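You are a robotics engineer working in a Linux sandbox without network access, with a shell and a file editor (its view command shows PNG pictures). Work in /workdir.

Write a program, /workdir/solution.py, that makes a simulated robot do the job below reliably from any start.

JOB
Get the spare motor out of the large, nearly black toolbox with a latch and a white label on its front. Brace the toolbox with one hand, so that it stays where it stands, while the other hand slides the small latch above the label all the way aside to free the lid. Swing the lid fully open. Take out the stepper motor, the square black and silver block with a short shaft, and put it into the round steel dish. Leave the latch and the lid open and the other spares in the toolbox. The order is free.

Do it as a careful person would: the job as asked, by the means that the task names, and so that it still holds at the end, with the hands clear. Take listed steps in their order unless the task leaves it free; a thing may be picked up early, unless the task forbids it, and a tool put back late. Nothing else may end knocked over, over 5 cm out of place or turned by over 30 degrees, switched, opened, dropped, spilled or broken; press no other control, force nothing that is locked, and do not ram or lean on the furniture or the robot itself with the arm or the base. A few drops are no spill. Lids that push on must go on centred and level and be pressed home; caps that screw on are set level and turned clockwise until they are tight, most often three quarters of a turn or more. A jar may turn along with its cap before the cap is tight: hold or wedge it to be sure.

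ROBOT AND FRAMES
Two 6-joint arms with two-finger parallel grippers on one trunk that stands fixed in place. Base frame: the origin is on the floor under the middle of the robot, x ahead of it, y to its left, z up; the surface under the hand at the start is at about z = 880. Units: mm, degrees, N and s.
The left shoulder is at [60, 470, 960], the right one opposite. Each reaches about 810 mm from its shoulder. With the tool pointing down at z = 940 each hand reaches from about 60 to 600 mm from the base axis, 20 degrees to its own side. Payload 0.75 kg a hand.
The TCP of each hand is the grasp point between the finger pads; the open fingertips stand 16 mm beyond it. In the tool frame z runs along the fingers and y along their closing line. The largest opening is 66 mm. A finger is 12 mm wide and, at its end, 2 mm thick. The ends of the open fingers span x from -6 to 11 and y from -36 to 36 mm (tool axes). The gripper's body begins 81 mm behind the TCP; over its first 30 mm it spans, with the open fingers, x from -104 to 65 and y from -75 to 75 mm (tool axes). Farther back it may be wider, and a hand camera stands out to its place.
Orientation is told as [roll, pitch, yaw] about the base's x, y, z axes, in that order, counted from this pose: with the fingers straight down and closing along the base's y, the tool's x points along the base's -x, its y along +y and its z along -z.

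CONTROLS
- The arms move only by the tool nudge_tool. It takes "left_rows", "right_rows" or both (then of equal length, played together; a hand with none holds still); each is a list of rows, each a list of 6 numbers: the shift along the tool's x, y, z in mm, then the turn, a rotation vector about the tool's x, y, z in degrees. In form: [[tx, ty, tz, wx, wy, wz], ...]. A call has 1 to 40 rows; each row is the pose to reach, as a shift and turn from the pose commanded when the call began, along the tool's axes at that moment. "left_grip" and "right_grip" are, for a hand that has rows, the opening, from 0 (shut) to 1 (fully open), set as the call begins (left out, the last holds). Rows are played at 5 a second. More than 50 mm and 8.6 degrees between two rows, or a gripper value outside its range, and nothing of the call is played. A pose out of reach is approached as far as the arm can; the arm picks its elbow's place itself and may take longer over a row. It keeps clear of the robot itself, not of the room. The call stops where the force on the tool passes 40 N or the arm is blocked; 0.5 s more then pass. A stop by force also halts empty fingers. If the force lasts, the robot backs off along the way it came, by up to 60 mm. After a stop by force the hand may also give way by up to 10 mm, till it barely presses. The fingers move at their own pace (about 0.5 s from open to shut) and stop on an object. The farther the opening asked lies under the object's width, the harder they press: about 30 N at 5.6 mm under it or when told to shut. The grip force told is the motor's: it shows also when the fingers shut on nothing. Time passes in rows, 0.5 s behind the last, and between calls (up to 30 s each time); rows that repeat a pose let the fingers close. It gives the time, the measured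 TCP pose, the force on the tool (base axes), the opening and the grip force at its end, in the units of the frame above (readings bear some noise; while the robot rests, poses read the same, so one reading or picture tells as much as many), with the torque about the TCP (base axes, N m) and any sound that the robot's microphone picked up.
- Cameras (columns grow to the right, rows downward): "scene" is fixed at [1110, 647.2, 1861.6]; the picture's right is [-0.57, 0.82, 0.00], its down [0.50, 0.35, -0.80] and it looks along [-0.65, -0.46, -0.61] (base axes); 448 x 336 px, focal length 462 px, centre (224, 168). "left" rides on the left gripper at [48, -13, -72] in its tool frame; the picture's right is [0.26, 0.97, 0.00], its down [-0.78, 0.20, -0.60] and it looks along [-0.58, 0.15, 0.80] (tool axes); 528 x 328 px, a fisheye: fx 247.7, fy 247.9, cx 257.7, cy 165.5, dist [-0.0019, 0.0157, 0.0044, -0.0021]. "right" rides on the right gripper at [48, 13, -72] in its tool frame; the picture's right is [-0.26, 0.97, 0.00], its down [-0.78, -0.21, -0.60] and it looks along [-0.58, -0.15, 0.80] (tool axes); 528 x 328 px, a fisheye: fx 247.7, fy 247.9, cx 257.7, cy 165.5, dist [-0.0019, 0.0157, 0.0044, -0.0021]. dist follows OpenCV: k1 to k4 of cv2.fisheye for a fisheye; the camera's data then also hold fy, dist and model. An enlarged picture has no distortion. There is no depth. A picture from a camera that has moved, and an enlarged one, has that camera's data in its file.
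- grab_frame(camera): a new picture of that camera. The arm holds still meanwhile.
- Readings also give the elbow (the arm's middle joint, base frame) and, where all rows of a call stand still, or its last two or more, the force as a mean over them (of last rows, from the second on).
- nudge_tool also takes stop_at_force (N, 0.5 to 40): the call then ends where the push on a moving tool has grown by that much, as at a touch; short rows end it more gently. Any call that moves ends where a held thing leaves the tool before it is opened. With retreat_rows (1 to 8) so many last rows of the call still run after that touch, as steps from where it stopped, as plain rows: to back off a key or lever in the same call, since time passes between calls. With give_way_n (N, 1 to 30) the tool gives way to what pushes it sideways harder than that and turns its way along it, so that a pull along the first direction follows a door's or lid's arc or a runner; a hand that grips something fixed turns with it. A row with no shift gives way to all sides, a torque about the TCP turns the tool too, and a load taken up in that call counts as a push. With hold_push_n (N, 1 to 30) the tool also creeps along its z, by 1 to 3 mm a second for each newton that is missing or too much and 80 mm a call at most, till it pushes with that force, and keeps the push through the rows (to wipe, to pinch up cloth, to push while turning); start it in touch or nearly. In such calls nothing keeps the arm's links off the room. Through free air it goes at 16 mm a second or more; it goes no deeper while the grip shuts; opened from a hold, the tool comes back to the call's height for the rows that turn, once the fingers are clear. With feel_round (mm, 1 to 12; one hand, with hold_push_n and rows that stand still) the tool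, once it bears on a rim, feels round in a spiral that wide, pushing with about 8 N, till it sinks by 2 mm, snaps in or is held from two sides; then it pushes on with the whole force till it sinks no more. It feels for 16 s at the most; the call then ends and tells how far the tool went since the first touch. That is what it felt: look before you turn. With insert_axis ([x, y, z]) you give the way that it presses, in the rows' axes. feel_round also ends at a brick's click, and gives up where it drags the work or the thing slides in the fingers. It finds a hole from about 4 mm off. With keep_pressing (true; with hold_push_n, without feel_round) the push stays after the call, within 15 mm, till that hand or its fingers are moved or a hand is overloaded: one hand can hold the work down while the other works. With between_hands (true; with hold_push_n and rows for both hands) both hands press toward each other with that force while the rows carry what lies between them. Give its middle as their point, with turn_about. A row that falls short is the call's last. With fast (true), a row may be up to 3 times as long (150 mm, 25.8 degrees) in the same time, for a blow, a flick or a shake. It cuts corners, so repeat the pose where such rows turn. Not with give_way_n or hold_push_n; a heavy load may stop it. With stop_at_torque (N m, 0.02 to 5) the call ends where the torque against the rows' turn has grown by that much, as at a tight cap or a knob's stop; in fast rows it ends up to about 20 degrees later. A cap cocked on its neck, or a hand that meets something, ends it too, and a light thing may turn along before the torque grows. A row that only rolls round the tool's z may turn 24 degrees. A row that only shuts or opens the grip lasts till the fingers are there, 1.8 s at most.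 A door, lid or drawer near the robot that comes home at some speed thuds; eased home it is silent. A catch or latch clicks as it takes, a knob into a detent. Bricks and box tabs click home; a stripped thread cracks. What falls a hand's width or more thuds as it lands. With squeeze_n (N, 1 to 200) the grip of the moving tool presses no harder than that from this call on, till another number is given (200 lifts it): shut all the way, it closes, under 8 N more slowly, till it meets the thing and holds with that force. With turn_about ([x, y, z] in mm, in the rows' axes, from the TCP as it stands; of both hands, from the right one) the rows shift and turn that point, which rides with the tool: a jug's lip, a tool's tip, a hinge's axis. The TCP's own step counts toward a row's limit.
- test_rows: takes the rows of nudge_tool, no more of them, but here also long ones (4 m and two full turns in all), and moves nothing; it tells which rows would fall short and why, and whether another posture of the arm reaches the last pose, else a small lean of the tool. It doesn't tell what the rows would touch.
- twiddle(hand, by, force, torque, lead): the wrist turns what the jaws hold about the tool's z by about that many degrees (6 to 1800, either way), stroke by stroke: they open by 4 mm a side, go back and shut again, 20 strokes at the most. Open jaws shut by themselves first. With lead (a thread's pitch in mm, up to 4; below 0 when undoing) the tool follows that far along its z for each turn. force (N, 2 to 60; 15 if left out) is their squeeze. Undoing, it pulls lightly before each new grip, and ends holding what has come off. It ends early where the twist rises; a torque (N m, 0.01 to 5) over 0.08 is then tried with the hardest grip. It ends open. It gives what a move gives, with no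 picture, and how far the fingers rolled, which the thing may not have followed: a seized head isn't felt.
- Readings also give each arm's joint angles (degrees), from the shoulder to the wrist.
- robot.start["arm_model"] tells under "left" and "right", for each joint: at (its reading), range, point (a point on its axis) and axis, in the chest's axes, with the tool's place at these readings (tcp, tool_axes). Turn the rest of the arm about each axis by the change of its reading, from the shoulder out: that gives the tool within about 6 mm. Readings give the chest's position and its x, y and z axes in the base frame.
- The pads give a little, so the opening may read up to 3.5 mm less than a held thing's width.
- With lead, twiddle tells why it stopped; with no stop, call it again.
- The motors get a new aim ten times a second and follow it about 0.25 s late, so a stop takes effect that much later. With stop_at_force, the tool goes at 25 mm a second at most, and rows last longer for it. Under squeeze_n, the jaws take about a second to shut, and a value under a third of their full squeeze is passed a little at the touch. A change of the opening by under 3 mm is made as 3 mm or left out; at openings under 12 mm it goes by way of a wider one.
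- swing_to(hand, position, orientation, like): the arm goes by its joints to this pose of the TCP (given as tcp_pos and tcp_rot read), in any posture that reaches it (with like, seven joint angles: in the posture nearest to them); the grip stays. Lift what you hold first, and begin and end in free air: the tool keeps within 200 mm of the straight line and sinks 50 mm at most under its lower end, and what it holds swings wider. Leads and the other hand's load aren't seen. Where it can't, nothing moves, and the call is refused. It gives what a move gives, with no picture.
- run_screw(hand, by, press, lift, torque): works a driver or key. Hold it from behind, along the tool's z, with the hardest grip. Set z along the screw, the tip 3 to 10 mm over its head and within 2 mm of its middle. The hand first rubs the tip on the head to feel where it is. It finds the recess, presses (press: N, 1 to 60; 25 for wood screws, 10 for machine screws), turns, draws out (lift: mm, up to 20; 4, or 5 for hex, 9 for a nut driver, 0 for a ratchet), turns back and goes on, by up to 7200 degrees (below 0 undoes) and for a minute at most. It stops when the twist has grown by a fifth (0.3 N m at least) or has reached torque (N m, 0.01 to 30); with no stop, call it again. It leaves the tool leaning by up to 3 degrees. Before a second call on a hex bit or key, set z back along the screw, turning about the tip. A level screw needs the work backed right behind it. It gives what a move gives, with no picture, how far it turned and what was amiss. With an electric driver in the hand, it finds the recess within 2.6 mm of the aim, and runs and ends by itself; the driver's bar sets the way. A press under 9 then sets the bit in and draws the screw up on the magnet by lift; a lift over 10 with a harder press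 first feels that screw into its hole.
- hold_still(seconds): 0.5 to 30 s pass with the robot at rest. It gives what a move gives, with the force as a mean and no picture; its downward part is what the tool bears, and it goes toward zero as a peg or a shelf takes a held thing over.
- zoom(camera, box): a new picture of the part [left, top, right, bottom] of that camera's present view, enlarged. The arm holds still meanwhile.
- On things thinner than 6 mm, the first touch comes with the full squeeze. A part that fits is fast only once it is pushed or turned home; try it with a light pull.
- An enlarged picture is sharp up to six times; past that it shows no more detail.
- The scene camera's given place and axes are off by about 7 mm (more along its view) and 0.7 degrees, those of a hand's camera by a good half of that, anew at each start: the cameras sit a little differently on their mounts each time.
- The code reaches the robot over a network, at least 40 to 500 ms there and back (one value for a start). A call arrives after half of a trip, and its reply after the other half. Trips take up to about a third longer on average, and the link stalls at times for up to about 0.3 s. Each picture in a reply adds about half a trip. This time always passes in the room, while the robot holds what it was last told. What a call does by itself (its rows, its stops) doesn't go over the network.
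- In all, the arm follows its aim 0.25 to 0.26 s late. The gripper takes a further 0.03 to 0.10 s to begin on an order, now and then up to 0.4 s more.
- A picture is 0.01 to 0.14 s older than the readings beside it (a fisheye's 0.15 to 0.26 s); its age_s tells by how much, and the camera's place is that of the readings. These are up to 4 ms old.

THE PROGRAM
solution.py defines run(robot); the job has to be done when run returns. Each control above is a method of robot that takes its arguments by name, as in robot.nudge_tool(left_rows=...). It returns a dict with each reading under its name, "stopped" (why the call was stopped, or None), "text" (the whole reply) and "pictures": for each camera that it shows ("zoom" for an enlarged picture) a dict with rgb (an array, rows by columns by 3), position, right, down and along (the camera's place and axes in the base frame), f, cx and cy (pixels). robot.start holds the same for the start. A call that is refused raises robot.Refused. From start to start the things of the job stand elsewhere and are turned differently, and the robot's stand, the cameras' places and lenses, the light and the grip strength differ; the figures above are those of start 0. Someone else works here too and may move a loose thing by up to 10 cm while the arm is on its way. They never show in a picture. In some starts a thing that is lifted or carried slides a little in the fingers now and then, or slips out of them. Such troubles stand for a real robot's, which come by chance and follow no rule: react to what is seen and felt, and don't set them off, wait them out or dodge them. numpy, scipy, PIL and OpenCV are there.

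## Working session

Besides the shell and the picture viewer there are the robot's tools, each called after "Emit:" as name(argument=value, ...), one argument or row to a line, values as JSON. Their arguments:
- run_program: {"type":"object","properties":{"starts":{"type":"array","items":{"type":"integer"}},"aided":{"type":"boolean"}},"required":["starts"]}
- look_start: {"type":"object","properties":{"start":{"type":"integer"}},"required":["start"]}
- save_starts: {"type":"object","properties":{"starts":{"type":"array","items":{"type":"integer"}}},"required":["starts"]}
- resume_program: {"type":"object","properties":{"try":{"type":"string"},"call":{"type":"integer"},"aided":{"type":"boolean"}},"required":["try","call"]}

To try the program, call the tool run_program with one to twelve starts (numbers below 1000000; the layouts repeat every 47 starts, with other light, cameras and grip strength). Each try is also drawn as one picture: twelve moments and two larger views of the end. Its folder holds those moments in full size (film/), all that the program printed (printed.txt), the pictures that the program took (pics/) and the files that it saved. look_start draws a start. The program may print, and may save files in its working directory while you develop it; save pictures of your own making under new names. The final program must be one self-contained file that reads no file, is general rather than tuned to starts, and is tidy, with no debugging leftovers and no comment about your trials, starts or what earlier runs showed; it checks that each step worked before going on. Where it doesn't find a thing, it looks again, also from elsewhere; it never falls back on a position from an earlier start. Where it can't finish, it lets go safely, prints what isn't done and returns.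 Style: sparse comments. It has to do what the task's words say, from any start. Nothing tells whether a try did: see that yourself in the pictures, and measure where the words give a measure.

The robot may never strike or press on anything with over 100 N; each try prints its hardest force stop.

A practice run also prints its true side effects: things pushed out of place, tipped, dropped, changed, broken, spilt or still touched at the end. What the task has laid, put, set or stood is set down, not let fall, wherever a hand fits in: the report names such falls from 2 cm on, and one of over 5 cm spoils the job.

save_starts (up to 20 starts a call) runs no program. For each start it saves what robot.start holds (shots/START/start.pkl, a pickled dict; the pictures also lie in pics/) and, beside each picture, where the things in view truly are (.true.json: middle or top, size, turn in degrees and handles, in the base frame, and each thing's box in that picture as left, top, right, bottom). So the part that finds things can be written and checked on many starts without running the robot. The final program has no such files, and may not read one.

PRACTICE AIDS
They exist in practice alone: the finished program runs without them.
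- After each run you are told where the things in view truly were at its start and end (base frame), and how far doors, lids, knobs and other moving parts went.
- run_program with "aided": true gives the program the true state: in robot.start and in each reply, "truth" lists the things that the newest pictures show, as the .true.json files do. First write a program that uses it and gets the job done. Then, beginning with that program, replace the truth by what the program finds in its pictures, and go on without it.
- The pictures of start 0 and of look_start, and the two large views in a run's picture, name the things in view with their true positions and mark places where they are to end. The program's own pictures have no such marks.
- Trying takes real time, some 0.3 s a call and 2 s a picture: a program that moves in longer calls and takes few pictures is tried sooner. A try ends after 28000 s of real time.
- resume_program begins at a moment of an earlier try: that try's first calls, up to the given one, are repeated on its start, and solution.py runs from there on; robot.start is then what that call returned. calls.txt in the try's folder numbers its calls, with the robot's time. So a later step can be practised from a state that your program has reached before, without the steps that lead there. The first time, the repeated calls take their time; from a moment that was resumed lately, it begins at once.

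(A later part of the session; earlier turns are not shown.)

```bash
cd /workdir && cat src/h_fetch.py src/i_main.py src/x1.py src/x2.py
```

```text
# ---------------------------------------------------------------- the motor's way to the dish

PINCH = np.array([2.5, 0, TIP_Z - 7])
SHAFT_GRIPS = ((1.0, 22.0, 12.0), (1.8, 16.0, 13.0), (3.0, 15.0, 15.5))  # cost, opening, height over the face
BODY_OPENING = 58.0


class Grasp:
    """A way to take the motor. The fingers close level but for the cant, which the motor will follow."""

    def __init__(self, hand, motor, opening, point, azimuth, dip, roll, cant=0):
        self.hand, self.opening, self.dip, self.roll = hand, opening, dip, roll
        R = aimed(azimuth, dip, roll)
        self.pose = placed(R @ turn(cant * X), PINCH, point)
        self.held = inv(placed(R, PINCH, point)) @ motor

    def set_downs(self, place):
        """(cost, pose) of ways to stand the motor at this place."""
        for aside, lean in itertools.product((0, -25, 25, -55, 55), (0, 8, -8, -15, -22)):
            R = aimed(self.hand.bearing(place) + aside, self.dip + lean, self.roll)
            T = placed(R, apply(self.held, MOTOR_MIDDLE), place + (18 + 0.25 * abs(lean)) * Z)
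            yield self.hand.effort([T, shifted(T, 30 * Z)]) + (lean / 9) ** 2 + (aside / 120) ** 2, T

    def raised(self, T, shift):
        T = shifted(T, shift)
        return self.hand.eased(T, apply(T @ self.held, MOTOR_MIDDLE))

    def way_back(self, T):
        back = shifted(T, -45 * T[:3, 2])
        return [back, self.hand.eased(shifted(back, 40 * Z), back[:3, 3])]


class Fetcher(Opener):
    def __init__(self, robot):
        super().__init__(robot)
        self.motor = self.grasp = self.trace = None
        self.laid = False

    def middle(self):
        return apply(self.motor, MOTOR_MIDDLE)

    def top(self):
        """The frame of the motor's upper side."""
        return pose(turn(yaw_of(self.motor) * Z), self.middle() + 18 * Z)

    def in_box(self):
        return bool(distances([self.middle()], [block(self.box, *BODY)])[0] < 0)

    def in_dish(self):
        return np.linalg.norm((self.middle() - self.dish[:3, 3])[:2]) < DISH_RADIUS - 18

    # ---- finding it

    def floor(self, places):
        """The places, dropped onto the table or the floor of the toolbox or the dish."""
        places = np.array(places, float) * (1, 1, 0) + TABLE * Z
        boxed = distances(places + 44 * Z, [block(self.box, *BODY)]) < 0
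        dished = np.linalg.norm(places - self.dish[:3, 3], axis=1) < DISH_RADIUS
        return places + (FLOOR * boxed + DISH_FLOOR * dished)[:, None] * Z

    def sight_motor(self, view, around, reach, fallen=False):
        """The motor near this place: in the stance it is known to have, else upright or, if it may have fallen,
        on a side or against the dish's wall."""
        places = near(pose(p=around), reach, 3)
        floors = self.floor(places[np.abs(distances(places + 44 * Z, [block(self.box, *BODY)]) + 1) > 12])
        known = [] if self.motor is None else [self.motor]
        if known and lying(self.motor):
            quality, motor = find_lying(view, floors, yaw_of(self.motor) + np.array([-8, 0, 8]), tilt_of(self.motor))
        else:
            quality, motor = find_standing(view, floors, known)
        if fallen:
            bright = np.median(view.at(view.against_wood[0], apply(motor, 0.7 * face_edges(5)[:, 0]), 0)) > -0.5
            dished = floors[floors[:, 2] == TABLE + DISH_FLOOR]
            fits = [(quality * bright, motor)]
            for spots, tilt, doubt in ((floors, 90, 0.08), (dished, 65, 0.14), (dished, 35, 0.16)):
                if len(spots):
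                    fit, on_side = find_lying(view, spots, range(0, 360, 15), tilt)
                    fits.append((fit - doubt, on_side))
            quality, motor = max(fits, key=lambda fit: fit[0])
        if DEBUG: print('  motor', round(quality, 2), round(tilt_of(motor)), apply(inv(self.box), motor[:3, 3]).round(1), round(wrap(yaw_of(motor) - yaw_of(self.box), 90)))
        boxed_as_known = known and self.in_box() and gap(motor, self.motor)[0] < 20  # part of its face may mirror a dark wall
        if quality < (0.45 if boxed_as_known else 0.6):
            raise Lost("the motor is not where it was")
        return motor

    def look_into_box(self, x):
        points = apply(self.box, grid(x + np.linspace(-54, 54, 5), np.linspace(-60, 64, 5), [40]))
        eyes = [((dx / 70) ** 2 + (y / 70) ** 2 + ((z - 290) / 100) ** 2, apply(self.box, (x + dx, y, z)))
                for dx, y, z in grid((-50, 0, 50), (-80, -40, 0), (250, 310))]
        hand, viewpoint = self.take_viewpoint(points, eyes)
        self.fix_on_outline(hand)
        if hand.sees(hand.tool, points) < 5:
            self.go(hand, viewpoint)
        view = self.look(hand, points, 0.2)
        seen = self.sight_motor(view, apply(self.box, (x, 0, 0)), 85)
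        rise = (TABLE + FLOOR + 36 - seen[2, 3]) * Z
        view.camera, seen = shifted(view.camera, rise), shifted(seen, rise)
        quality, box = fit_body(view, self.box, self.lid, seen[:3, 3])
        if DEBUG: print('  body', round(quality, 2), apply(inv(box), seen[:3, 3]).round(1))
        seen = self.box @ inv(box) @ seen if quality > 0.7 else seen
        self.motor = flat_pose(*seen[:2, 3], yaw_of(seen), TABLE + FLOOR + 36)

    def look_at_table(self, around, reach):
        points = near(pose(p=around), reach / 2, reach / 2) + 20 * Z
        eyes = [((x * x + y * y) / 120 ** 2, np.r_[around[:2], TABLE] + (x, y, 290)) for x, y in grid((-120, -60, 0), (-120, -60, 0, 60, 120))]
        hand, _ = self.take_viewpoint(points, eyes)
        if np.linalg.norm((around - self.dish[:3, 3])[:2]) < DISH_RADIUS + 30:
            self.fix_on_dish(hand)
        view = self.look(hand, points, 0.6)
        seen = self.sight_motor(view, around, reach, fallen=True)
        middle, tilt = apply(seen, MOTOR_MIDDLE), tilt_of(seen) * lying(seen)
        self.motor = resting(view.on_level(view.project(middle), self.floor([middle])[0, 2] + middle_height(tilt)), yaw_of(seen), tilt)

    def seek(self):
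        """Look for the motor where it was last, then in the toolbox and farther around."""
        if DEBUG: stage('seek')
        looks = [(self.look_into_box, x) for x in (-58, 55)]
        if self.trace is not None:
            outside = distances([np.r_[self.trace[:2], TABLE + 44]], [block(self.box, *BODY)])[0]
            looks = looks if outside < 100 else []
            looks.insert(2 * (outside < 0), (self.look_at_table, self.trace, 110))
            looks += [(self.look_at_table, self.trace + 130 * heading(a), 110) for a in range(0, 360, 72)]
        for look, *where in looks:
            try:
                return look(*where)
            except Stopped:
                raise
            except Failed:
                continue
        raise Lost("did not find the motor")

    # ---- planning

    def grasps(self, hand):
        """(cost, grasp) by the shaft or by the body. The ends of a lying motor are taken above its shaft."""
        straight, cants = hand.bearing(self.middle()), (0, -6, 6, -12, 12)
        if lying(self.motor):
            ways = [(BODY_OPENING, self.middle() + (3 if a % 180 else 12) * Z, yaw_of(self.motor) + a, cant, 0 if a % 180 else 1.5)
                    for a, cant in itertools.product((90, 270) if leaning(self.motor) else range(0, 360, 90), cants)]
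        else:
            ways = [(BODY_OPENING, self.middle(), yaw_of(self.motor) + a, 0, 0) for a in range(0, 360, 90)]
            ways += [(opening, apply(self.motor, height * Z), straight + aside, cant, cost)
                     for (cost, opening, height), aside, cant in itertools.product(SHAFT_GRIPS, range(-90, 91, 10), cants)]
        for dip, roll, (opening, point, azimuth, cant, cost) in itertools.product(range(90, 44, -5), (0, 180), ways):
            yield cost + ((90 - dip) / 32) ** 2 + (cant / 9) ** 2, Grasp(hand, self.motor, opening, point, azimuth, dip, roll, cant)

    def over_motor(self, grasp, height):
        """A pose for looking at the motor, with the fingertips about so far above it."""
        distance, top = 88 + height / -grasp.pose[2, 2], self.top()[:3, 3]
        return grasp.hand.eased(placed(grasp.pose[:3, :3], np.array([48 - 0.24 * distance, 0, distance - 72]), top), top)

    def pick_poses(self, grasp):
        """Two poses to look from, the last before the grasp, and those of the lift."""
        T, inward = grasp.pose, np.zeros(3)
        if self.in_box():
            inward = np.r_[0.3 * (apply(self.box, (math.copysign(58, apply(inv(self.box), self.middle())[0]), 0, 0)) - self.middle())[:2], 0]
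        heights = (45, 80, 112) if self.in_box() else (45, 75) if self.in_dish() else (50,)
        return [self.over_motor(grasp, 125), self.over_motor(grasp, 70), shifted(T, -28 * T[:3, 2]), shifted(T, 16 * Z),
                *(grasp.raised(T, height * Z + inward) for height in heights)]

    def brink(self, point):
        """Cost of having the motor near the table's edge."""
        return (max(0.0, self.table_edge + 85 - point[0]) / 22) ** 2

    def dish_spots(self):
        return [(0, self.dish[:3, 3] + DISH_FLOOR * Z)]

    def bare_spots(self):
        """(cost, place) of bare spots on the table that the left hand reaches."""
        spots = grid(np.arange(280, 560, 30), np.arange(-200, 370, 30), [TABLE])
        patch = near(pose(), 55, 11) - TABLE * Z
        wood = np.max([view.at(view.woody, spots[:, None] + patch, 0) for view in self.views], 0).mean(1)
        room = distances(spots + 20 * Z, self.box_blocks() + self.around())
        far = np.linalg.norm((spots - self.left.shoulder)[:, :2], axis=1)
        stretch = np.maximum(0, (far - 540) / 70) ** 2 + np.maximum(0, (far - 672) / 15) ** 2
        costs = [tight(r, 55, 130) + 30 * (1 - w) + s + self.brink(p) for p, w, r, s in zip(spots, wood, room, stretch)]
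        return [(cost, spot) for cost, spot in zip(costs, spots) if cost < 11]

    def put_options(self, grasp, places):
        """The ways to stand the motor at these (cost, place) pairs, and how to reckon their further cost."""
        hand, things = grasp.hand, grown(self.box_blocks() + self.around(), 15)

        def further(T):
            back = grasp.way_back(T)
            if any(hand.posture(step) is None for step in back):
                return math.inf
            room = min(hand.room([T], things, grasp.opening, behind=55), 12 + hand.room(back, things, grasp.opening, behind=55))
            return tight(room, 3, 30) + 0.1 * hand.effort([T, *(grasp.raised(T, z * Z) for z in (50, 85))])

        return [(cost + more, T) for cost, place in places for more, T in grasp.set_downs(place)], further

    def plan_put(self, grasp, places):
        hand, (options, further) = grasp.hand, self.put_options(grasp, places)
        options = [(cost + (np.abs(hand.posture(T) - hand.q).max() / 170) ** 2, T) for cost, T in options if cost < math.inf]
        return self.cheapest(options, further, "to set the motor down")

    def plan_pick(self):
        spots = [(cost + 2.5, spot) for cost, spot in self.bare_spots()]
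        things = (grown(self.box_blocks(hollow=True), 12 * (not self.in_box())) + BACKDROP
                  + grown(self.dish_blocks(hollow=True), 12 * (not self.in_dish())))
        face = apply(self.top(), face_edges(5)[:, 0])
        onward = {}

        def further(grasp):
            hand = grasp.hand
            cost = tight(hand.room([grasp.pose], things, grasp.opening), 1, 10)
            if cost == math.inf:
                return cost
            poses = self.pick_poses(grasp)
            if hand.effort(poses) == math.inf:
                return math.inf
            stance = (hand, grasp.dip, grasp.roll)
            if stance not in onward:
                places = [(c, spot + 20 * heading(hand.bearing(spot))) for c, spot in self.dish_spots()]
                places += [(c, spot) for c, spot in spots if hand is self.right and np.linalg.norm(spot - hand.shoulder) < 760]
                onward[stance] = least_costly(*self.put_options(grasp, places))[0]
            hidden = sum(weight * blocked((T @ hand.camera)[:3, 3], face, things, 1).mean() for T, weight in zip(poses, (0.3, 1)))
            return (cost + 0.5 * hand.effort(poses) + onward[stance] + 5 * hidden + gap(poses[1], grasp.pose)[1] / 12
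                    + tight(hand.room(poses[2:], things, grasp.opening), 1, 6) + tight(hand.room(poses[:2], things, OPEN), 5, 18))

        options = [(cost + 0.5 * hand.effort([grasp.pose]), grasp) for hand in self.hands for cost, grasp in self.grasps(hand)]
        return self.cheapest(options, further, "to take the motor")

    # ---- taking and carrying it

    def fix_on_motor(self, hand, reach):
        view = self.look(hand, apply(self.top(), corners((-reach, -reach, 0), (reach, reach, 0))), 0.3 + 0.2 * lying(self.motor))
        eye = view.camera[:3, 3]
        for low, high in WALLS:
            if blocked(eye, apply(self.top(), 1.4 * face_edges(3)[:, 0]), [block(self.box, low, high)], 1).any():
                view.hide(apply(self.box, corners(low, high)), 2 * view.scale(self.middle()))
        seen = self.sight_motor(view, self.middle(), reach)
        twist = wrap(yaw_of(self.motor) - yaw_of(seen), 90)
        if DEBUG: print('  shift', (self.motor - seen)[:3, 3].round(1), round(twist, 1))
        if abs(twist) > 10 or abs(seen[2, 3] - self.motor[2, 3]) > 0.45 * reach:
            raise Lost("the motor does not stand as it did")
        hand.locate(placed(turn(twist * Z), seen[:3, 3], self.motor[:3, 3]) @ hand.tool)

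    def pick(self):
        try:
            grasp = self.plan_pick()
        except NoWay:
            self.laid = self.in_dish()
            raise
        hand = grasp.hand
        if DEBUG: stage('pick'); print('pick', hand.name, grasp.opening, describe(grasp.pose[:3, :3]), round(hand.room([grasp.pose], self.box_blocks(True), grasp.opening), 1))
        far, close, before, *lift = self.pick_poses(grasp)
        self.park(hand.partner)
        self.go(hand, far)
        if self.in_box():
            with contextlib.suppress(Lost):
                self.fix_on_outline(hand)
        with contextlib.suppress(*[Lost] * self.in_box()):
            self.fix_on_motor(hand, 45)
        hand.settle(close, 2.5, 10)
        self.fix_on_motor(hand, 27)
        hand.grip(grasp.opening)
        self.retreat = hand, [before, close]
        hand.settle(before, 1.2, 6)
        hand.settle(blend(before, grasp.pose, 0.6), 1.2, 4)
        hand.move(grasp.pose, pace=3, load=0)
        if DEBUG: print('  at grasp', (hand.tool - grasp.pose)[:3, 3].round(1))
        self.grasp, self.laid, hand.cargo = grasp, False, apply(grasp.held, MOTOR_HULL)
        hand.grip(0.0, 5)
        if DEBUG: print('  width', hand.width)
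        self.check_hold()
        self.retreat = hand, lift
        hand.move(lift[0], pace=7, load=0)
        self.retreat = hand, lift[-1:]
        hand.move(*lift[1:], pace=12, load=0)
        self.retreat = None

    def check_hold(self):
        hand = self.grasp.hand
        if not (hand.width > 25 if self.grasp.opening == BODY_OPENING else 1 < hand.width < 10):
            raise Lost("the motor is not in the fingers")
        self.motor = hand.tool @ self.grasp.held
        self.trace = self.middle()

    def carry(self, goal):
        """Take the motor to a pose by the way on which a slip does least harm: low, and well in from the table's edge."""
        hand, middle = self.grasp.hand, apply(self.grasp.held, MOTOR_MIDDLE)
        things, first, last = self.obstacles(hand), hand.q, hand.posture(goal)
        start, end = apply(hand.tool, middle), apply(goal, middle)
        if last is None or math.dist(start, end) < 70:
            return self.go(hand, goal)
        least = min(14, hand.clearance(first, things), hand.clearance(last, things))

        def posture_at(point):
            done, left = math.dist(start, point), math.dist(point, end)
            q = first + (last - first) * done / (done + left)
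            T = hand.as_true(hand.fk(q))
            R = turn((hand.bearing(point) - hand.bearing(apply(T, middle))) * Z) @ T[:3, :3]
            return hand.ik(hand.as_read(placed(R, middle, point)), q)

        def toll(point):
            q = posture_at(point)
            cost = 1 + awkward(q) / 2 + self.brink(point) + ((point[2] - 18 - TABLE) / 70) ** 2
            return cost if cost == math.inf else cost + 3 * tight(hand.clearance(q, things), least, 45)

        way = cheapest_way(start, end, toll)
        count = 0 if way is None else int(max(1.5 * len(way), np.abs(last - first).max() / 4)) + 2
        path = [posture_at(point) for point in along_way(way, count)] if count else [None]
        if DEBUG: print('  carry', count, way is not None and way.round().astype(int).tolist())
        if any(q is None or hand.clearance(q, things) < 0.6 * least for q in path) or np.abs(np.diff(path, axis=0)).max() > 25:
            return self.go(hand, goal)
        hand.drive(path)

    def fix_on_dish(self, hand):
        view = self.look(hand, apply(self.dish, circle(DISH_RADIUS, DISH_HEIGHT, 8)[:, 0]), 0.45)
        view.hide(apply(self.box, corners(BODY[0], LID[1])))
        quality, seen = find_dish(view, near(self.dish, 130, 6))
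        if DEBUG: print('  dish', round(quality, 2), seen is not None and (seen - self.dish)[:3, 3].round())
        if quality < 0.35:
            raise Lost("the dish is not where it was")
        self.dish = flat_pose(*seen[:2, 3], 0)

    def set_down(self, target):
        hand = self.grasp.hand
        self.retreat = hand, [self.grasp.raised(target, 75 * Z)]
        hand.move(self.grasp.raised(target, 50 * Z), shifted(target, 28 * Z), pace=12, load=0)
        self.check_hold()
        self.laid = True
        if not hand.touch_down(target, 25) or hand.tool[2, 3] > target[2, 3] + 20:
            raise Lost("the motor does not come to rest where it should")
        if DEBUG: print('  down', (hand.tool - target)[:3, 3].round(1), hand.width)
        self.check_hold()
        hand.hold(hand.q)
        self.retreat = hand, self.grasp.way_back(hand.tool)
        self.let_go()
        self.withdraw()

    def let_go(self):
        hand, opening = self.grasp.hand, self.grasp.opening
        self.motor, self.grasp, hand.cargo = None, None, hand.cargo[:0]
        hand.grip(opening)

    def put_at(self, target):
        hand = self.grasp.hand
        if DEBUG: print('put', describe(target[:3, :3]), target[:3, 3].round())
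        self.carry(self.grasp.raised(target, 75 * Z))
        self.set_down(target)
        self.park(hand)

    def put_aside(self):
        self.put_at(self.plan_put(self.grasp, self.bare_spots()))

    def put(self):
        """Stand the motor in the dish, or, where this hand cannot, on the table for the other one."""
        grasp, hand = self.grasp, self.grasp.hand
        if DEBUG: stage('put')
        self.check_hold()
        try:
            self.carry(grasp.raised(self.plan_put(grasp, self.dish_spots()), 85 * Z))
            self.check_hold()
            self.fix_on_dish(hand)
            target = self.plan_put(grasp, self.dish_spots())
        except NoWay:
            self.setbacks += 1
            self.put_aside()
        else:
            self.put_at(target)


# ---------------------------------------------------------------- the job

LID_ANGLES = [LID_OPEN, 80, 62, 44, 22, 0]
SETBACKS, STEPS = 10, 60


class Job(Fetcher):
    def __init__(self, robot):
        super().__init__(robot)
        self.surveyed = self.opened = False

    def undone(self):
        states = {"the latch is not aside": self.unlatched, "the lid is not fully open": self.opened,
                  "the motor is not in the dish": self.laid and self.motor is not None and self.in_dish()}
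        return [text for text, done in states.items() if not done]

    def take_stock(self):
        if DEBUG: stage('survey')
        for hand in self.hands:
            self.calibrate(hand)
        self.survey(LID_ANGLES if self.lid_tries else [0])
        self.unlatched &= self.lid > 0 or not self.lid_tries
        self.surveyed, self.opened = True, self.lid == LID_OPEN
        if DEBUG: check(self)

    def step(self):
        if self.grasp:
            self.put()
        elif not self.surveyed:
            self.take_stock()
        elif not self.unlatched:
            self.slide_latch()
        elif not self.opened:
            self.open_lid()
            self.take_stock()
            if not self.opened:
                raise Failed("the lid did not come fully open")
        elif self.motor is None:
            self.seek()
        else:
            self.pick()

    def recover(self):
        """Set the motor down if it is held, get clear of things, and forget what may have changed."""
        self.surveyed = False
        if self.grasp:
            hand = self.grasp.hand
            hand.hold(hand.q)
            try:
                self.check_hold()
            except Lost:
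                self.trace = apply(hand.tool @ self.grasp.held, MOTOR_MIDDLE)
                self.let_go()
        self.withdraw()
        if self.grasp:
            self.put_aside()
        self.motor = None
        for hand in self.hands:
            self.park(hand)

    def work(self):
        troubles = (Failed, self.robot.Refused)
        for _ in range(STEPS):
            if self.surveyed and not self.undone() or self.setbacks > SETBACKS:
                break
            try:
                self.step()
            except troubles as trouble:
                print("Setback:", trouble)
                self.setbacks += 1
                for _ in range(3):
                    with contextlib.suppress(*troubles):
                        self.recover()
                        break
        if self.grasp:
            with contextlib.suppress(*troubles):
                self.put_aside()
        for hand in self.hands:
            with contextlib.suppress(*troubles):
                self.park(hand)
        print("Not done: " + "; ".join(self.undone()) if self.undone() else "Done: the toolbox is open and the motor is in the dish.")


def run(robot):
    Job(robot).work()

DEBUG=True
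LOG=[];KEPT=[];JOB=None;STAGE=['start']
np.set_printoptions(suppress=True,precision=2,linewidth=170)
def describe(R):
    z=R[:,2];az=math.degrees(math.atan2(z[1],z[0]));dip=math.degrees(math.asin(np.clip(-z[2],-1,1)))
    return round(az),round(dip),round(rotvec(aimed(az,dip).T@R)[2])
TRUTH={};FIRST={}
def note(reply):
    for t in reply.get('truth') or []: TRUTH[t['name']]=t;FIRST.setdefault(t['name'],t)
def true_box():
    if 'spares case' not in TRUTH: return ''
    a,b=FIRST['spares case'],TRUTH['spares case'];d=turn(-a['yaw']*Z)@np.subtract(b['centre'],a['centre'])
    return 'T %.0f %.0f %.0f L%s'%(d[0],d[1],wrap(b['yaw']-a['yaw']),TRUTH.get('spares case latch',{}).get('now'))
def log(h,reply):
    note(reply)
    LOG.append((h.name,h.q,h.ik(h.aim,h.q),h.lead.copy(),h.force,reply[h.name+'_ft_torque'],reply['stopped']))
    if reply['stopped'] or 'short' in reply['text'] or reply.get('sound'): print('REPLY',h.name,reply['stopped'],reply.get('sound'),h.width,h.force)
def keep(h,view,reply):
    note(reply)
    KEPT.append(dict(stage=STAGE[0],hand=h.name if h else 'scene',pic=reply['pictures'].get('zoom') or reply['pictures']['scene'],camera=view.camera,hidden=view.hidden.copy(),tool=h.tool if h else None,reading=h.reading if h else None,width=h.width if h else None,truth=reply.get('truth'),box=JOB.box,dish=JOB.dish,lid=JOB.lid,qs=[k.q for k in JOB.hands]))
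def stage(s): STAGE[0]=s;print('==',s)
def dump():
    import pickle,zlib
    for k in KEPT:
        k['pic']=dict(k['pic']);k['pic']['rgb']=cv2.imencode('.png',np.asarray(k['pic']['rgb']))[1];k['hidden']=cv2.imencode('.png',k['hidden'])[1]
    pickle.dump(KEPT,open('kept.pkl','wb'));pickle.dump(LOG,open('log.pkl','wb'))
SETBACKS=6
def prime(robot):
    r=robot.hold_still(seconds=0.5);r['pictures']={n:robot.grab_frame(camera=n)['pictures'][n] for n in('left','right')};robot.start=r
def check(j):
    print('SURVEY box',j.box[:2,3].round(),round(yaw_of(j.box)),'dish',j.dish[:2,3].round(),'lid',j.lid)
def run(robot):
    import io,contextlib,traceback
    global JOB
    buf=io.StringIO()
    with contextlib.redirect_stdout(buf):
        try: JOB=Job(robot);JOB.work()
        except Exception as e: traceback.print_exc(file=buf);print(repr(e))
        finally: dump()
    s=buf.getvalue();open('out.txt','w').write(s);L=s.splitlines();print('|'.join([l[:60] for l in L[:-1] if l.startswith('Setback')]+L[-1:]))
```

```bash
cd /workdir && cat src/a_geom.py src/b_arm.py
```

```text
"""Open the toolbox and put its stepper motor into the steel dish. Units: mm, degrees, N."""
import contextlib
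import functools
import heapq
import itertools
import math

import cv2
import numpy as np
from scipy.optimize import least_squares
from scipy.spatial.transform import Rotation

TABLE = 880.0
X, Y, Z = np.eye(3)


class Failed(Exception):
    pass


class Stopped(Failed):
    pass


class Lost(Failed):
    pass


class NoWay(Failed):
    pass


# ---------------------------------------------------------------- geometry

def unit(v):
    v = np.asarray(v, float)
    return v / np.linalg.norm(v, axis=-1, keepdims=True)


def turn(rotvec):
    return cv2.Rodrigues(np.radians(np.asarray(rotvec, float)))[0]


def rotvec(R):
    return Rotation.from_matrix(R).as_rotvec(degrees=True)


def pose(R=np.eye(3), p=(0, 0, 0)):
    T = np.eye(4)
    T[:3, :3], T[:3, 3] = R, p
    return T


def flat_pose(x, y, yaw, z=TABLE):
    return pose(turn(yaw * Z), (x, y, z))


def yaw_of(T):
    return math.degrees(math.atan2(T[1, 0], T[0, 0]))


def wrap(angle, period=360):
    return (angle + period / 2) % period - period / 2


def inv(T):
    return pose(T[:3, :3].T, -T[:3, :3].T @ T[:3, 3])


def apply(T, points):
    return np.asarray(points, float) @ T[:3, :3].T + T[:3, 3]


def shifted(T, shift):
    return pose(T[:3, :3], T[:3, 3] + shift)


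def blend(A, B, t):
    R = turn(t * rotvec(B[:3, :3] @ A[:3, :3].T)) @ A[:3, :3]
    return pose(R, (1 - t) * A[:3, 3] + t * B[:3, 3])


def gap(A, B):
    return np.linalg.norm(A[:3, 3] - B[:3, 3]), np.linalg.norm(rotvec(A[:3, :3].T @ B[:3, :3]))


def heading(azimuth):
    return np.array([math.cos(math.radians(azimuth)), math.sin(math.radians(azimuth)), 0.0])


def aimed(azimuth, dip, roll=0.0):
    """Tool axes for fingers that point along an azimuth, dipped below level; at roll 0 they close level."""
    return turn(azimuth * Z) @ turn((90 + dip) * Y) @ turn(roll * Z)


def placed(R, tool_point, at):
    return pose(R, np.asarray(at, float) - R @ tool_point)


def grid(*axes):
    return np.array(list(itertools.product(*axes)), float)


def corners(low, high):
    return grid(*zip(low, high))


def block(T, low, high):
    """An obstacle: a cuboid in the frame T."""
    low, high = np.asarray(low, float), np.asarray(high, float)
    return inv(T @ pose(p=(low + high) / 2)), (high - low) / 2


def grown(blocks, by):
    return [(frame, half + by) for frame, half in blocks]


def distances(points, blocks):
    least = np.full(len(points), np.inf)
    for frame, half in blocks:
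        d = np.abs(apply(frame, points)) - half
        least = np.minimum(least, np.linalg.norm(np.maximum(d, 0), axis=1) + np.minimum(d.max(1), 0))
    return least


def cheapest_way(start, end, toll, cell=30.0):
    """Points from start to end, found on a grid; toll(point) is the cost of a millimetre there, 1 or more."""
    toll_at = functools.lru_cache(None)(lambda node: toll(start + cell * np.array(node)))
    steps = [step for step in itertools.product((-1, 0, 1), repeat=3) if any(step)]
    queue, reached = [(0.0, 0.0, ((0, 0, 0),))], set()
    while queue and len(reached) < 900:
        _, spent, way = heapq.heappop(queue)
        if way[-1] in reached:
            continue
        reached.add(way[-1])
        if np.linalg.norm(start + cell * np.array(way[-1]) - end) < cell:
            return np.r_[start + cell * np.array(way[:-1]), [end]]
        for step in steps:
            node = tuple(a + b for a, b in zip(way[-1], step))
            cost = math.inf if node in reached else spent + cell * math.hypot(*step) * toll_at(node)
            if cost < math.inf:
                heapq.heappush(queue, (cost + 2 * math.dist(start + cell * np.array(node), end), cost, (*way, node)))
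    return None


def along_way(points, count):
    """So many points along a line, closer together at its ends."""
    covered = np.r_[0, np.cumsum(np.linalg.norm(np.diff(points, axis=0), axis=1))]
    t = np.arange(1, count + 1) / count
    return np.column_stack([np.interp(covered[-1] * t * t * (3 - 2 * t), covered, axis) for axis in points.T])


def blocked(eye, points, blocks, beyond=np.inf):
    """Whether the rays from the eye through these points meet a block; beyond=1 ends them at the points."""
    hit = np.zeros(len(points), bool)
    for frame, half in blocks:
        start = apply(frame, eye)
        way = apply(frame, points) - start + 1e-9
        ends = np.stack([(-half - start) / way, (half - start) / way])
        hit |= np.maximum(ends.min(0).max(1), 0) < np.minimum(ends.max(0).min(1), beyond)
    return hit

# ---------------------------------------------------------------- arms

UPPER_ARM, UPPER_BEND, FOREARM, HAND = math.hypot(60, 300), math.atan2(60, 300), 300.0, 200.0
JOINT_LOW = np.array([-175, -104, 2, -175, -105, -175.0])
JOINT_HIGH = np.array([175, 70, 178, 175, 126, 175.0])
FRICTION = np.array([0.16, 1.05, 0.46, 0.18, 0.27, 0.18])
STIFFNESS = np.array([2.8, 3.8, 6.5, 0.9, 1.8, 0.15])  # N m a degree
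READ_FRICTION = np.array([0.55, 0.7, 3.8])  # N m
WOBBLE = np.array([0.15, 0.3, 0.2, 0.3, 0.3, 0.4])
TOOL_DOWN = np.diag([-1.0, 1.0, -1.0])
OPEN = 66.0


def rot_z(a):
    c, s = math.cos(a), math.sin(a)
    return np.array([[c, -s, 0], [s, c, 0], [0, 0, 1]])


def rot_y(a):
    c, s = math.cos(a), math.sin(a)
    return np.array([[c, 0, s], [0, 1, 0], [-s, 0, c]])


def awkward(q):
    """Cost of a posture: near a joint's limit, a stretched elbow or a straight wrist."""
    if q is None:
        return math.inf
    room = np.minimum(q - JOINT_LOW, JOINT_HIGH - q).min()
    if room < 6 or q[2] < 26 or q[4] < 11:
        return math.inf
    overs = (20 - room) / 10, (58 - q[2]) / 14, (44 - q[2]) / 5, (35 - q[4]) / 12, (abs(q[3]) - 110) / 40
    return sum(max(0.0, over) ** 2 for over in overs)


class Linkage:
    """Kinematics of one arm; side is 1 for the right arm and -1 for its mirror image."""

    def __init__(self, side):
        self.side = side
        self.shoulder = np.array([60.0, -470.0 * side, 960.0])

    def links(self, q):
        q = np.radians(q)
        waist = rot_z(self.side * q[0])
        elbow = self.shoulder + UPPER_ARM * (waist @ rot_y(q[1] + UPPER_BEND))[:, 2]
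        fore = waist @ rot_y(q[1] + q[2])
        wrist = elbow + FOREARM * fore[:, 2]
        R = fore @ rot_z(self.side * q[3]) @ rot_y(q[4]) @ rot_z(self.side * q[5])
        return elbow, wrist, pose(R, wrist + HAND * R[:, 2])

    def fk(self, q):
        return self.links(q)[2]

    def ik(self, T, near=None):
        """Joint angles for a tool pose, elbow up, or None where it is too far."""
        w = T[:3, 3] - HAND * T[:3, 2] - self.shoulder
        c = (w @ w - UPPER_ARM ** 2 - FOREARM ** 2) / (2 * UPPER_ARM * FOREARM)
        if abs(c) > 1:
            return None
        waist, bend = math.atan2(w[1], w[0]), math.acos(c)
        lean = math.atan2(math.hypot(w[0], w[1]), w[2]) - math.atan2(FOREARM * math.sin(bend), UPPER_ARM + FOREARM * c)
        M = (rot_z(waist) @ rot_y(lean + bend)).T @ T[:3, :3]
        pitch = math.acos(max(-1, min(1, M[2, 2])))
        both = [np.degrees([self.side * waist, lean - UPPER_BEND, bend + UPPER_BEND,
                            self.side * math.atan2(k * M[1, 2], k * M[0, 2]), k * pitch,
                            self.side * math.atan2(k * M[2, 1], -k * M[2, 0])]) for k in (1, -1)]
        return both[0] if near is None else min(both, key=lambda q: np.abs(wrap(q - near)[3:5]).sum())

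    def bearing(self, point):
        return math.degrees(math.atan2(point[1] - self.shoulder[1], point[0] - self.shoulder[0]))

    def sag(self, q):
        """How far each joint hangs from its command, friction aside."""
        elbow, wrist, T = self.links(q)
        out = heading(self.side * q[0])
        e, w, t = (out @ (p - self.shoulder) / 1000 for p in (elbow, wrist, T[:3, 3]))
        return np.array([0, 3.6 * e + 1.2 * (t - w) + 0.82, 0.3, 0, 0.7 * (t - w), 0])

    def levers(self, q, point):
        """Metres that this point of the tool moves for a radian of each joint."""
        at = apply(self.fk(q), point)
        return np.array([apply(self.fk(q + d), point) - at for d in 0.01 * np.eye(6)]) / math.radians(0.01) / 1000

    def give(self, q, point):
        """Degrees that each joint gives way for a newton at this point of the tool."""
        return self.levers(q, point) / STIFFNESS[:, None]

    def drag(self, q, direction):
        """The push that friction adds to the force reading while the tool moves this way."""
        levers = self.levers(q, np.zeros(3))[:3]
        return np.linalg.solve(levers, READ_FRICTION * np.sign(np.linalg.solve(levers.T, direction)))


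class Arm(Linkage):
    """One arm, steered in true coordinates, with its sag and joint friction allowed for."""

    def __init__(self, robot, name):
        super().__init__(1 if name == "right" else -1)
        self.robot, self.name, self.partner = robot, name, None
        self.bias, self.friction, self.lead = np.zeros(6), FRICTION.copy(), np.zeros(6)
        self.error_place, self.error_turn = np.eye(4), np.eye(3)
        self.read(robot.start)
        self.aim = self.reading
        self.opening = OPEN

    def read(self, reply):
        R = Rotation.from_euler("xyz", reply[self.name + "_tcp_rot"], degrees=True).as_matrix() @ TOOL_DOWN
        self.reading = pose(R, reply[self.name + "_tcp_pos"])
        joints = np.delete(np.array(reply[self.name + "_joint angles"], float), 2)
        q = self.ik(self.reading, joints)
        self.q = joints if q is None or np.abs(q - joints).max() > 3 else q
        self.width = reply[self.name + "_width"]
        self.force = np.array(reply[self.name + "_ft_force"], float)

    @property
    def tool(self):
        return self.as_true(self.reading)

    def locate(self, tool):
        """Take the tool's true pose from a picture. A part of its error in heading is the whole arm's, and turns its moves."""
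        self.error_turn = tool[:3, :3] @ self.reading[:3, :3].T
        self.error_place = placed(turn(rotvec(self.error_turn) * (0.25, 0.25, 0.6)), self.reading[:3, 3], tool[:3, 3])

    def as_true(self, T):
        return pose(self.error_turn @ T[:3, :3], apply(self.error_place, T[:3, 3]))

    def as_read(self, T):
        return pose(self.error_turn.T @ T[:3, :3], (T[:3, 3] - self.error_place[:3, 3]) @ self.error_place[:3, :3])

    def posture(self, T):
        return self.ik(self.as_read(T))

    def effort(self, poses):
        postures = [self.posture(T) for T in poses]
        worst = max(map(awkward, postures))
        return worst if worst == math.inf or np.abs(np.diff(postures, axis=0)).max(initial=0) < 150 else math.inf

    def eased(self, T, pivot):
        """The pose, leant back toward the shoulder about a point as far as the arm needs."""
        axis = np.cross(heading(self.bearing(pivot)), Z)
        leant = {angle: placed(turn(angle * axis), pivot, pivot) @ T for angle in range(0, 41, 4)}
        return leant[min(leant, key=lambda angle: self.effort([leant[angle]]) + (angle / 9) ** 2)]

    def felt(self, point, direction):
        """How hard this point of the tool pushes along a direction, from how far the joints are held back."""
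        held = wrap(self.ik(self.aim, self.q) - self.q) + self.sag(self.q) - self.bias - self.lead * self.friction
        give = self.give(self.q, point) @ direction / WOBBLE
        return give @ (held / WOBBLE) / (give @ give)

    def play(self, aims, **options):
        """Send commanded poses as rows."""
        for first in range(0, len(aims), 40):
            part = aims[first:first + 40]
            steps = [inv(self.aim) @ T for T in part]
            rows = [[float(v) for v in (*S[:3, 3], *rotvec(S[:3, :3]))] for S in steps]
            reply = self.robot.nudge_tool(**{self.name + "_rows": rows, self.name + "_grip": self.opening / OPEN}, **options)
            self.read(reply)
            self.partner.read(reply)
            self.aim = part[-1]
            if DEBUG: log(self, reply)
            if reply["stopped"]:
                self.aim, self.partner.aim = self.reading, self.partner.reading
                raise Stopped(reply["stopped"])

    def send(self, path):
        """Command these joint positions, one a row where a row can take it."""
        aims, last = [], self.aim
        for q in path:
            T = self.fk(np.clip(q, np.maximum(JOINT_LOW, [-180, -180, 17, -180, -180, -180]) + 1, JOINT_HIGH - 1))
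            far, angle = gap(last, T)
            n = int(max(far / 48, angle / 8.2)) + 1
            aims += [blend(last, T, (k + 1) / n) for k in range(n)]
            last = T
        self.play(aims)

    def hold(self, q, load=0):
        self.lead = np.zeros(6)
        self.send([q - self.sag(q) + self.bias + load] * 2)

    def drive(self, path, load=None):
        """Follow joint positions, leading each joint by its friction.
        In touch with something, a load is given; in free air, the miss at the end corrects the model."""
        led, first = [], self.q
        for before, q in zip([first, *path], path):
            self.lead = np.clip(self.lead + (q - before) / 0.06, -1, 1)
            led.append(q - self.sag(q) + self.lead * self.friction + self.bias + (0 if load is None else load))
        self.send(led)
        if load is None:
            miss = np.clip(path[-1] - self.q, -1, 1)
            telling = (np.abs(self.lead) == 1) & ((miss * self.lead > 0) | ((self.q - first) * self.lead > 0.1))
            self.bias = np.clip(self.bias + 0.5 * miss * telling, -2, 2)
            self.friction = np.clip(self.friction + 0.2 * miss * telling * self.lead, 0.5 * FRICTION, 1.5 * FRICTION)

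    def line(self, targets, pace):
        """Joint positions along straight lines through true poses; pace is mm a row."""
        path, last, q = [], self.reading, self.q
        for target in targets:
            target = self.as_read(target)
            far, angle = gap(last, target)
            n = int(max(far / pace, angle / min(6.0, pace / 2))) + 1
            for k in range(n):
                q = self.ik(blend(last, target, (k + 1) / n), q)
                if q is None or (q < JOINT_LOW).any() or (q > JOINT_HIGH).any():
                    raise NoWay(f"the {self.name} hand cannot reach")
                path.append(q)
            last = target
        return path

    def move(self, *targets, pace=15.0, load=None):
        self.drive(self.line(targets, pace), load)

    def settle(self, target, within=1.5, pace=15.0):
        """Move through free air, and correct until the reading is on the target."""
        for _ in range(4):
            self.move(target, pace=pace)
            if DEBUG>1: print('   settle', (self.tool - target)[:3, 3].round(1))
            if gap(self.tool, target)[0] < within:
                break

    def touch_down(self, target, spare):
        """Sink in short steps, from above the target to at most so far below it, until something bears the tool."""
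        self.move(shifted(target, 24 * Z))
        self.move(shifted(target, 12 * Z), pace=6)
        heights = [self.tool[2, 3]]
        for rise in np.arange(8, -spare - 8, -4):
            self.move(shifted(target, rise * Z), pace=5, load=0)
            heights.append(self.tool[2, 3])
            if DEBUG>1: print('   touch', rise, (self.tool - target)[:3, 3].round(1))
            if len(heights) > 2 and heights[-3] - heights[-1] < 3 and heights[-1] - target[2, 3] - rise > 5:
                return True
        return False

    def grip(self, opening, rows=3, **options):
        self.opening = opening
        self.play([self.aim] * rows, **options)
```

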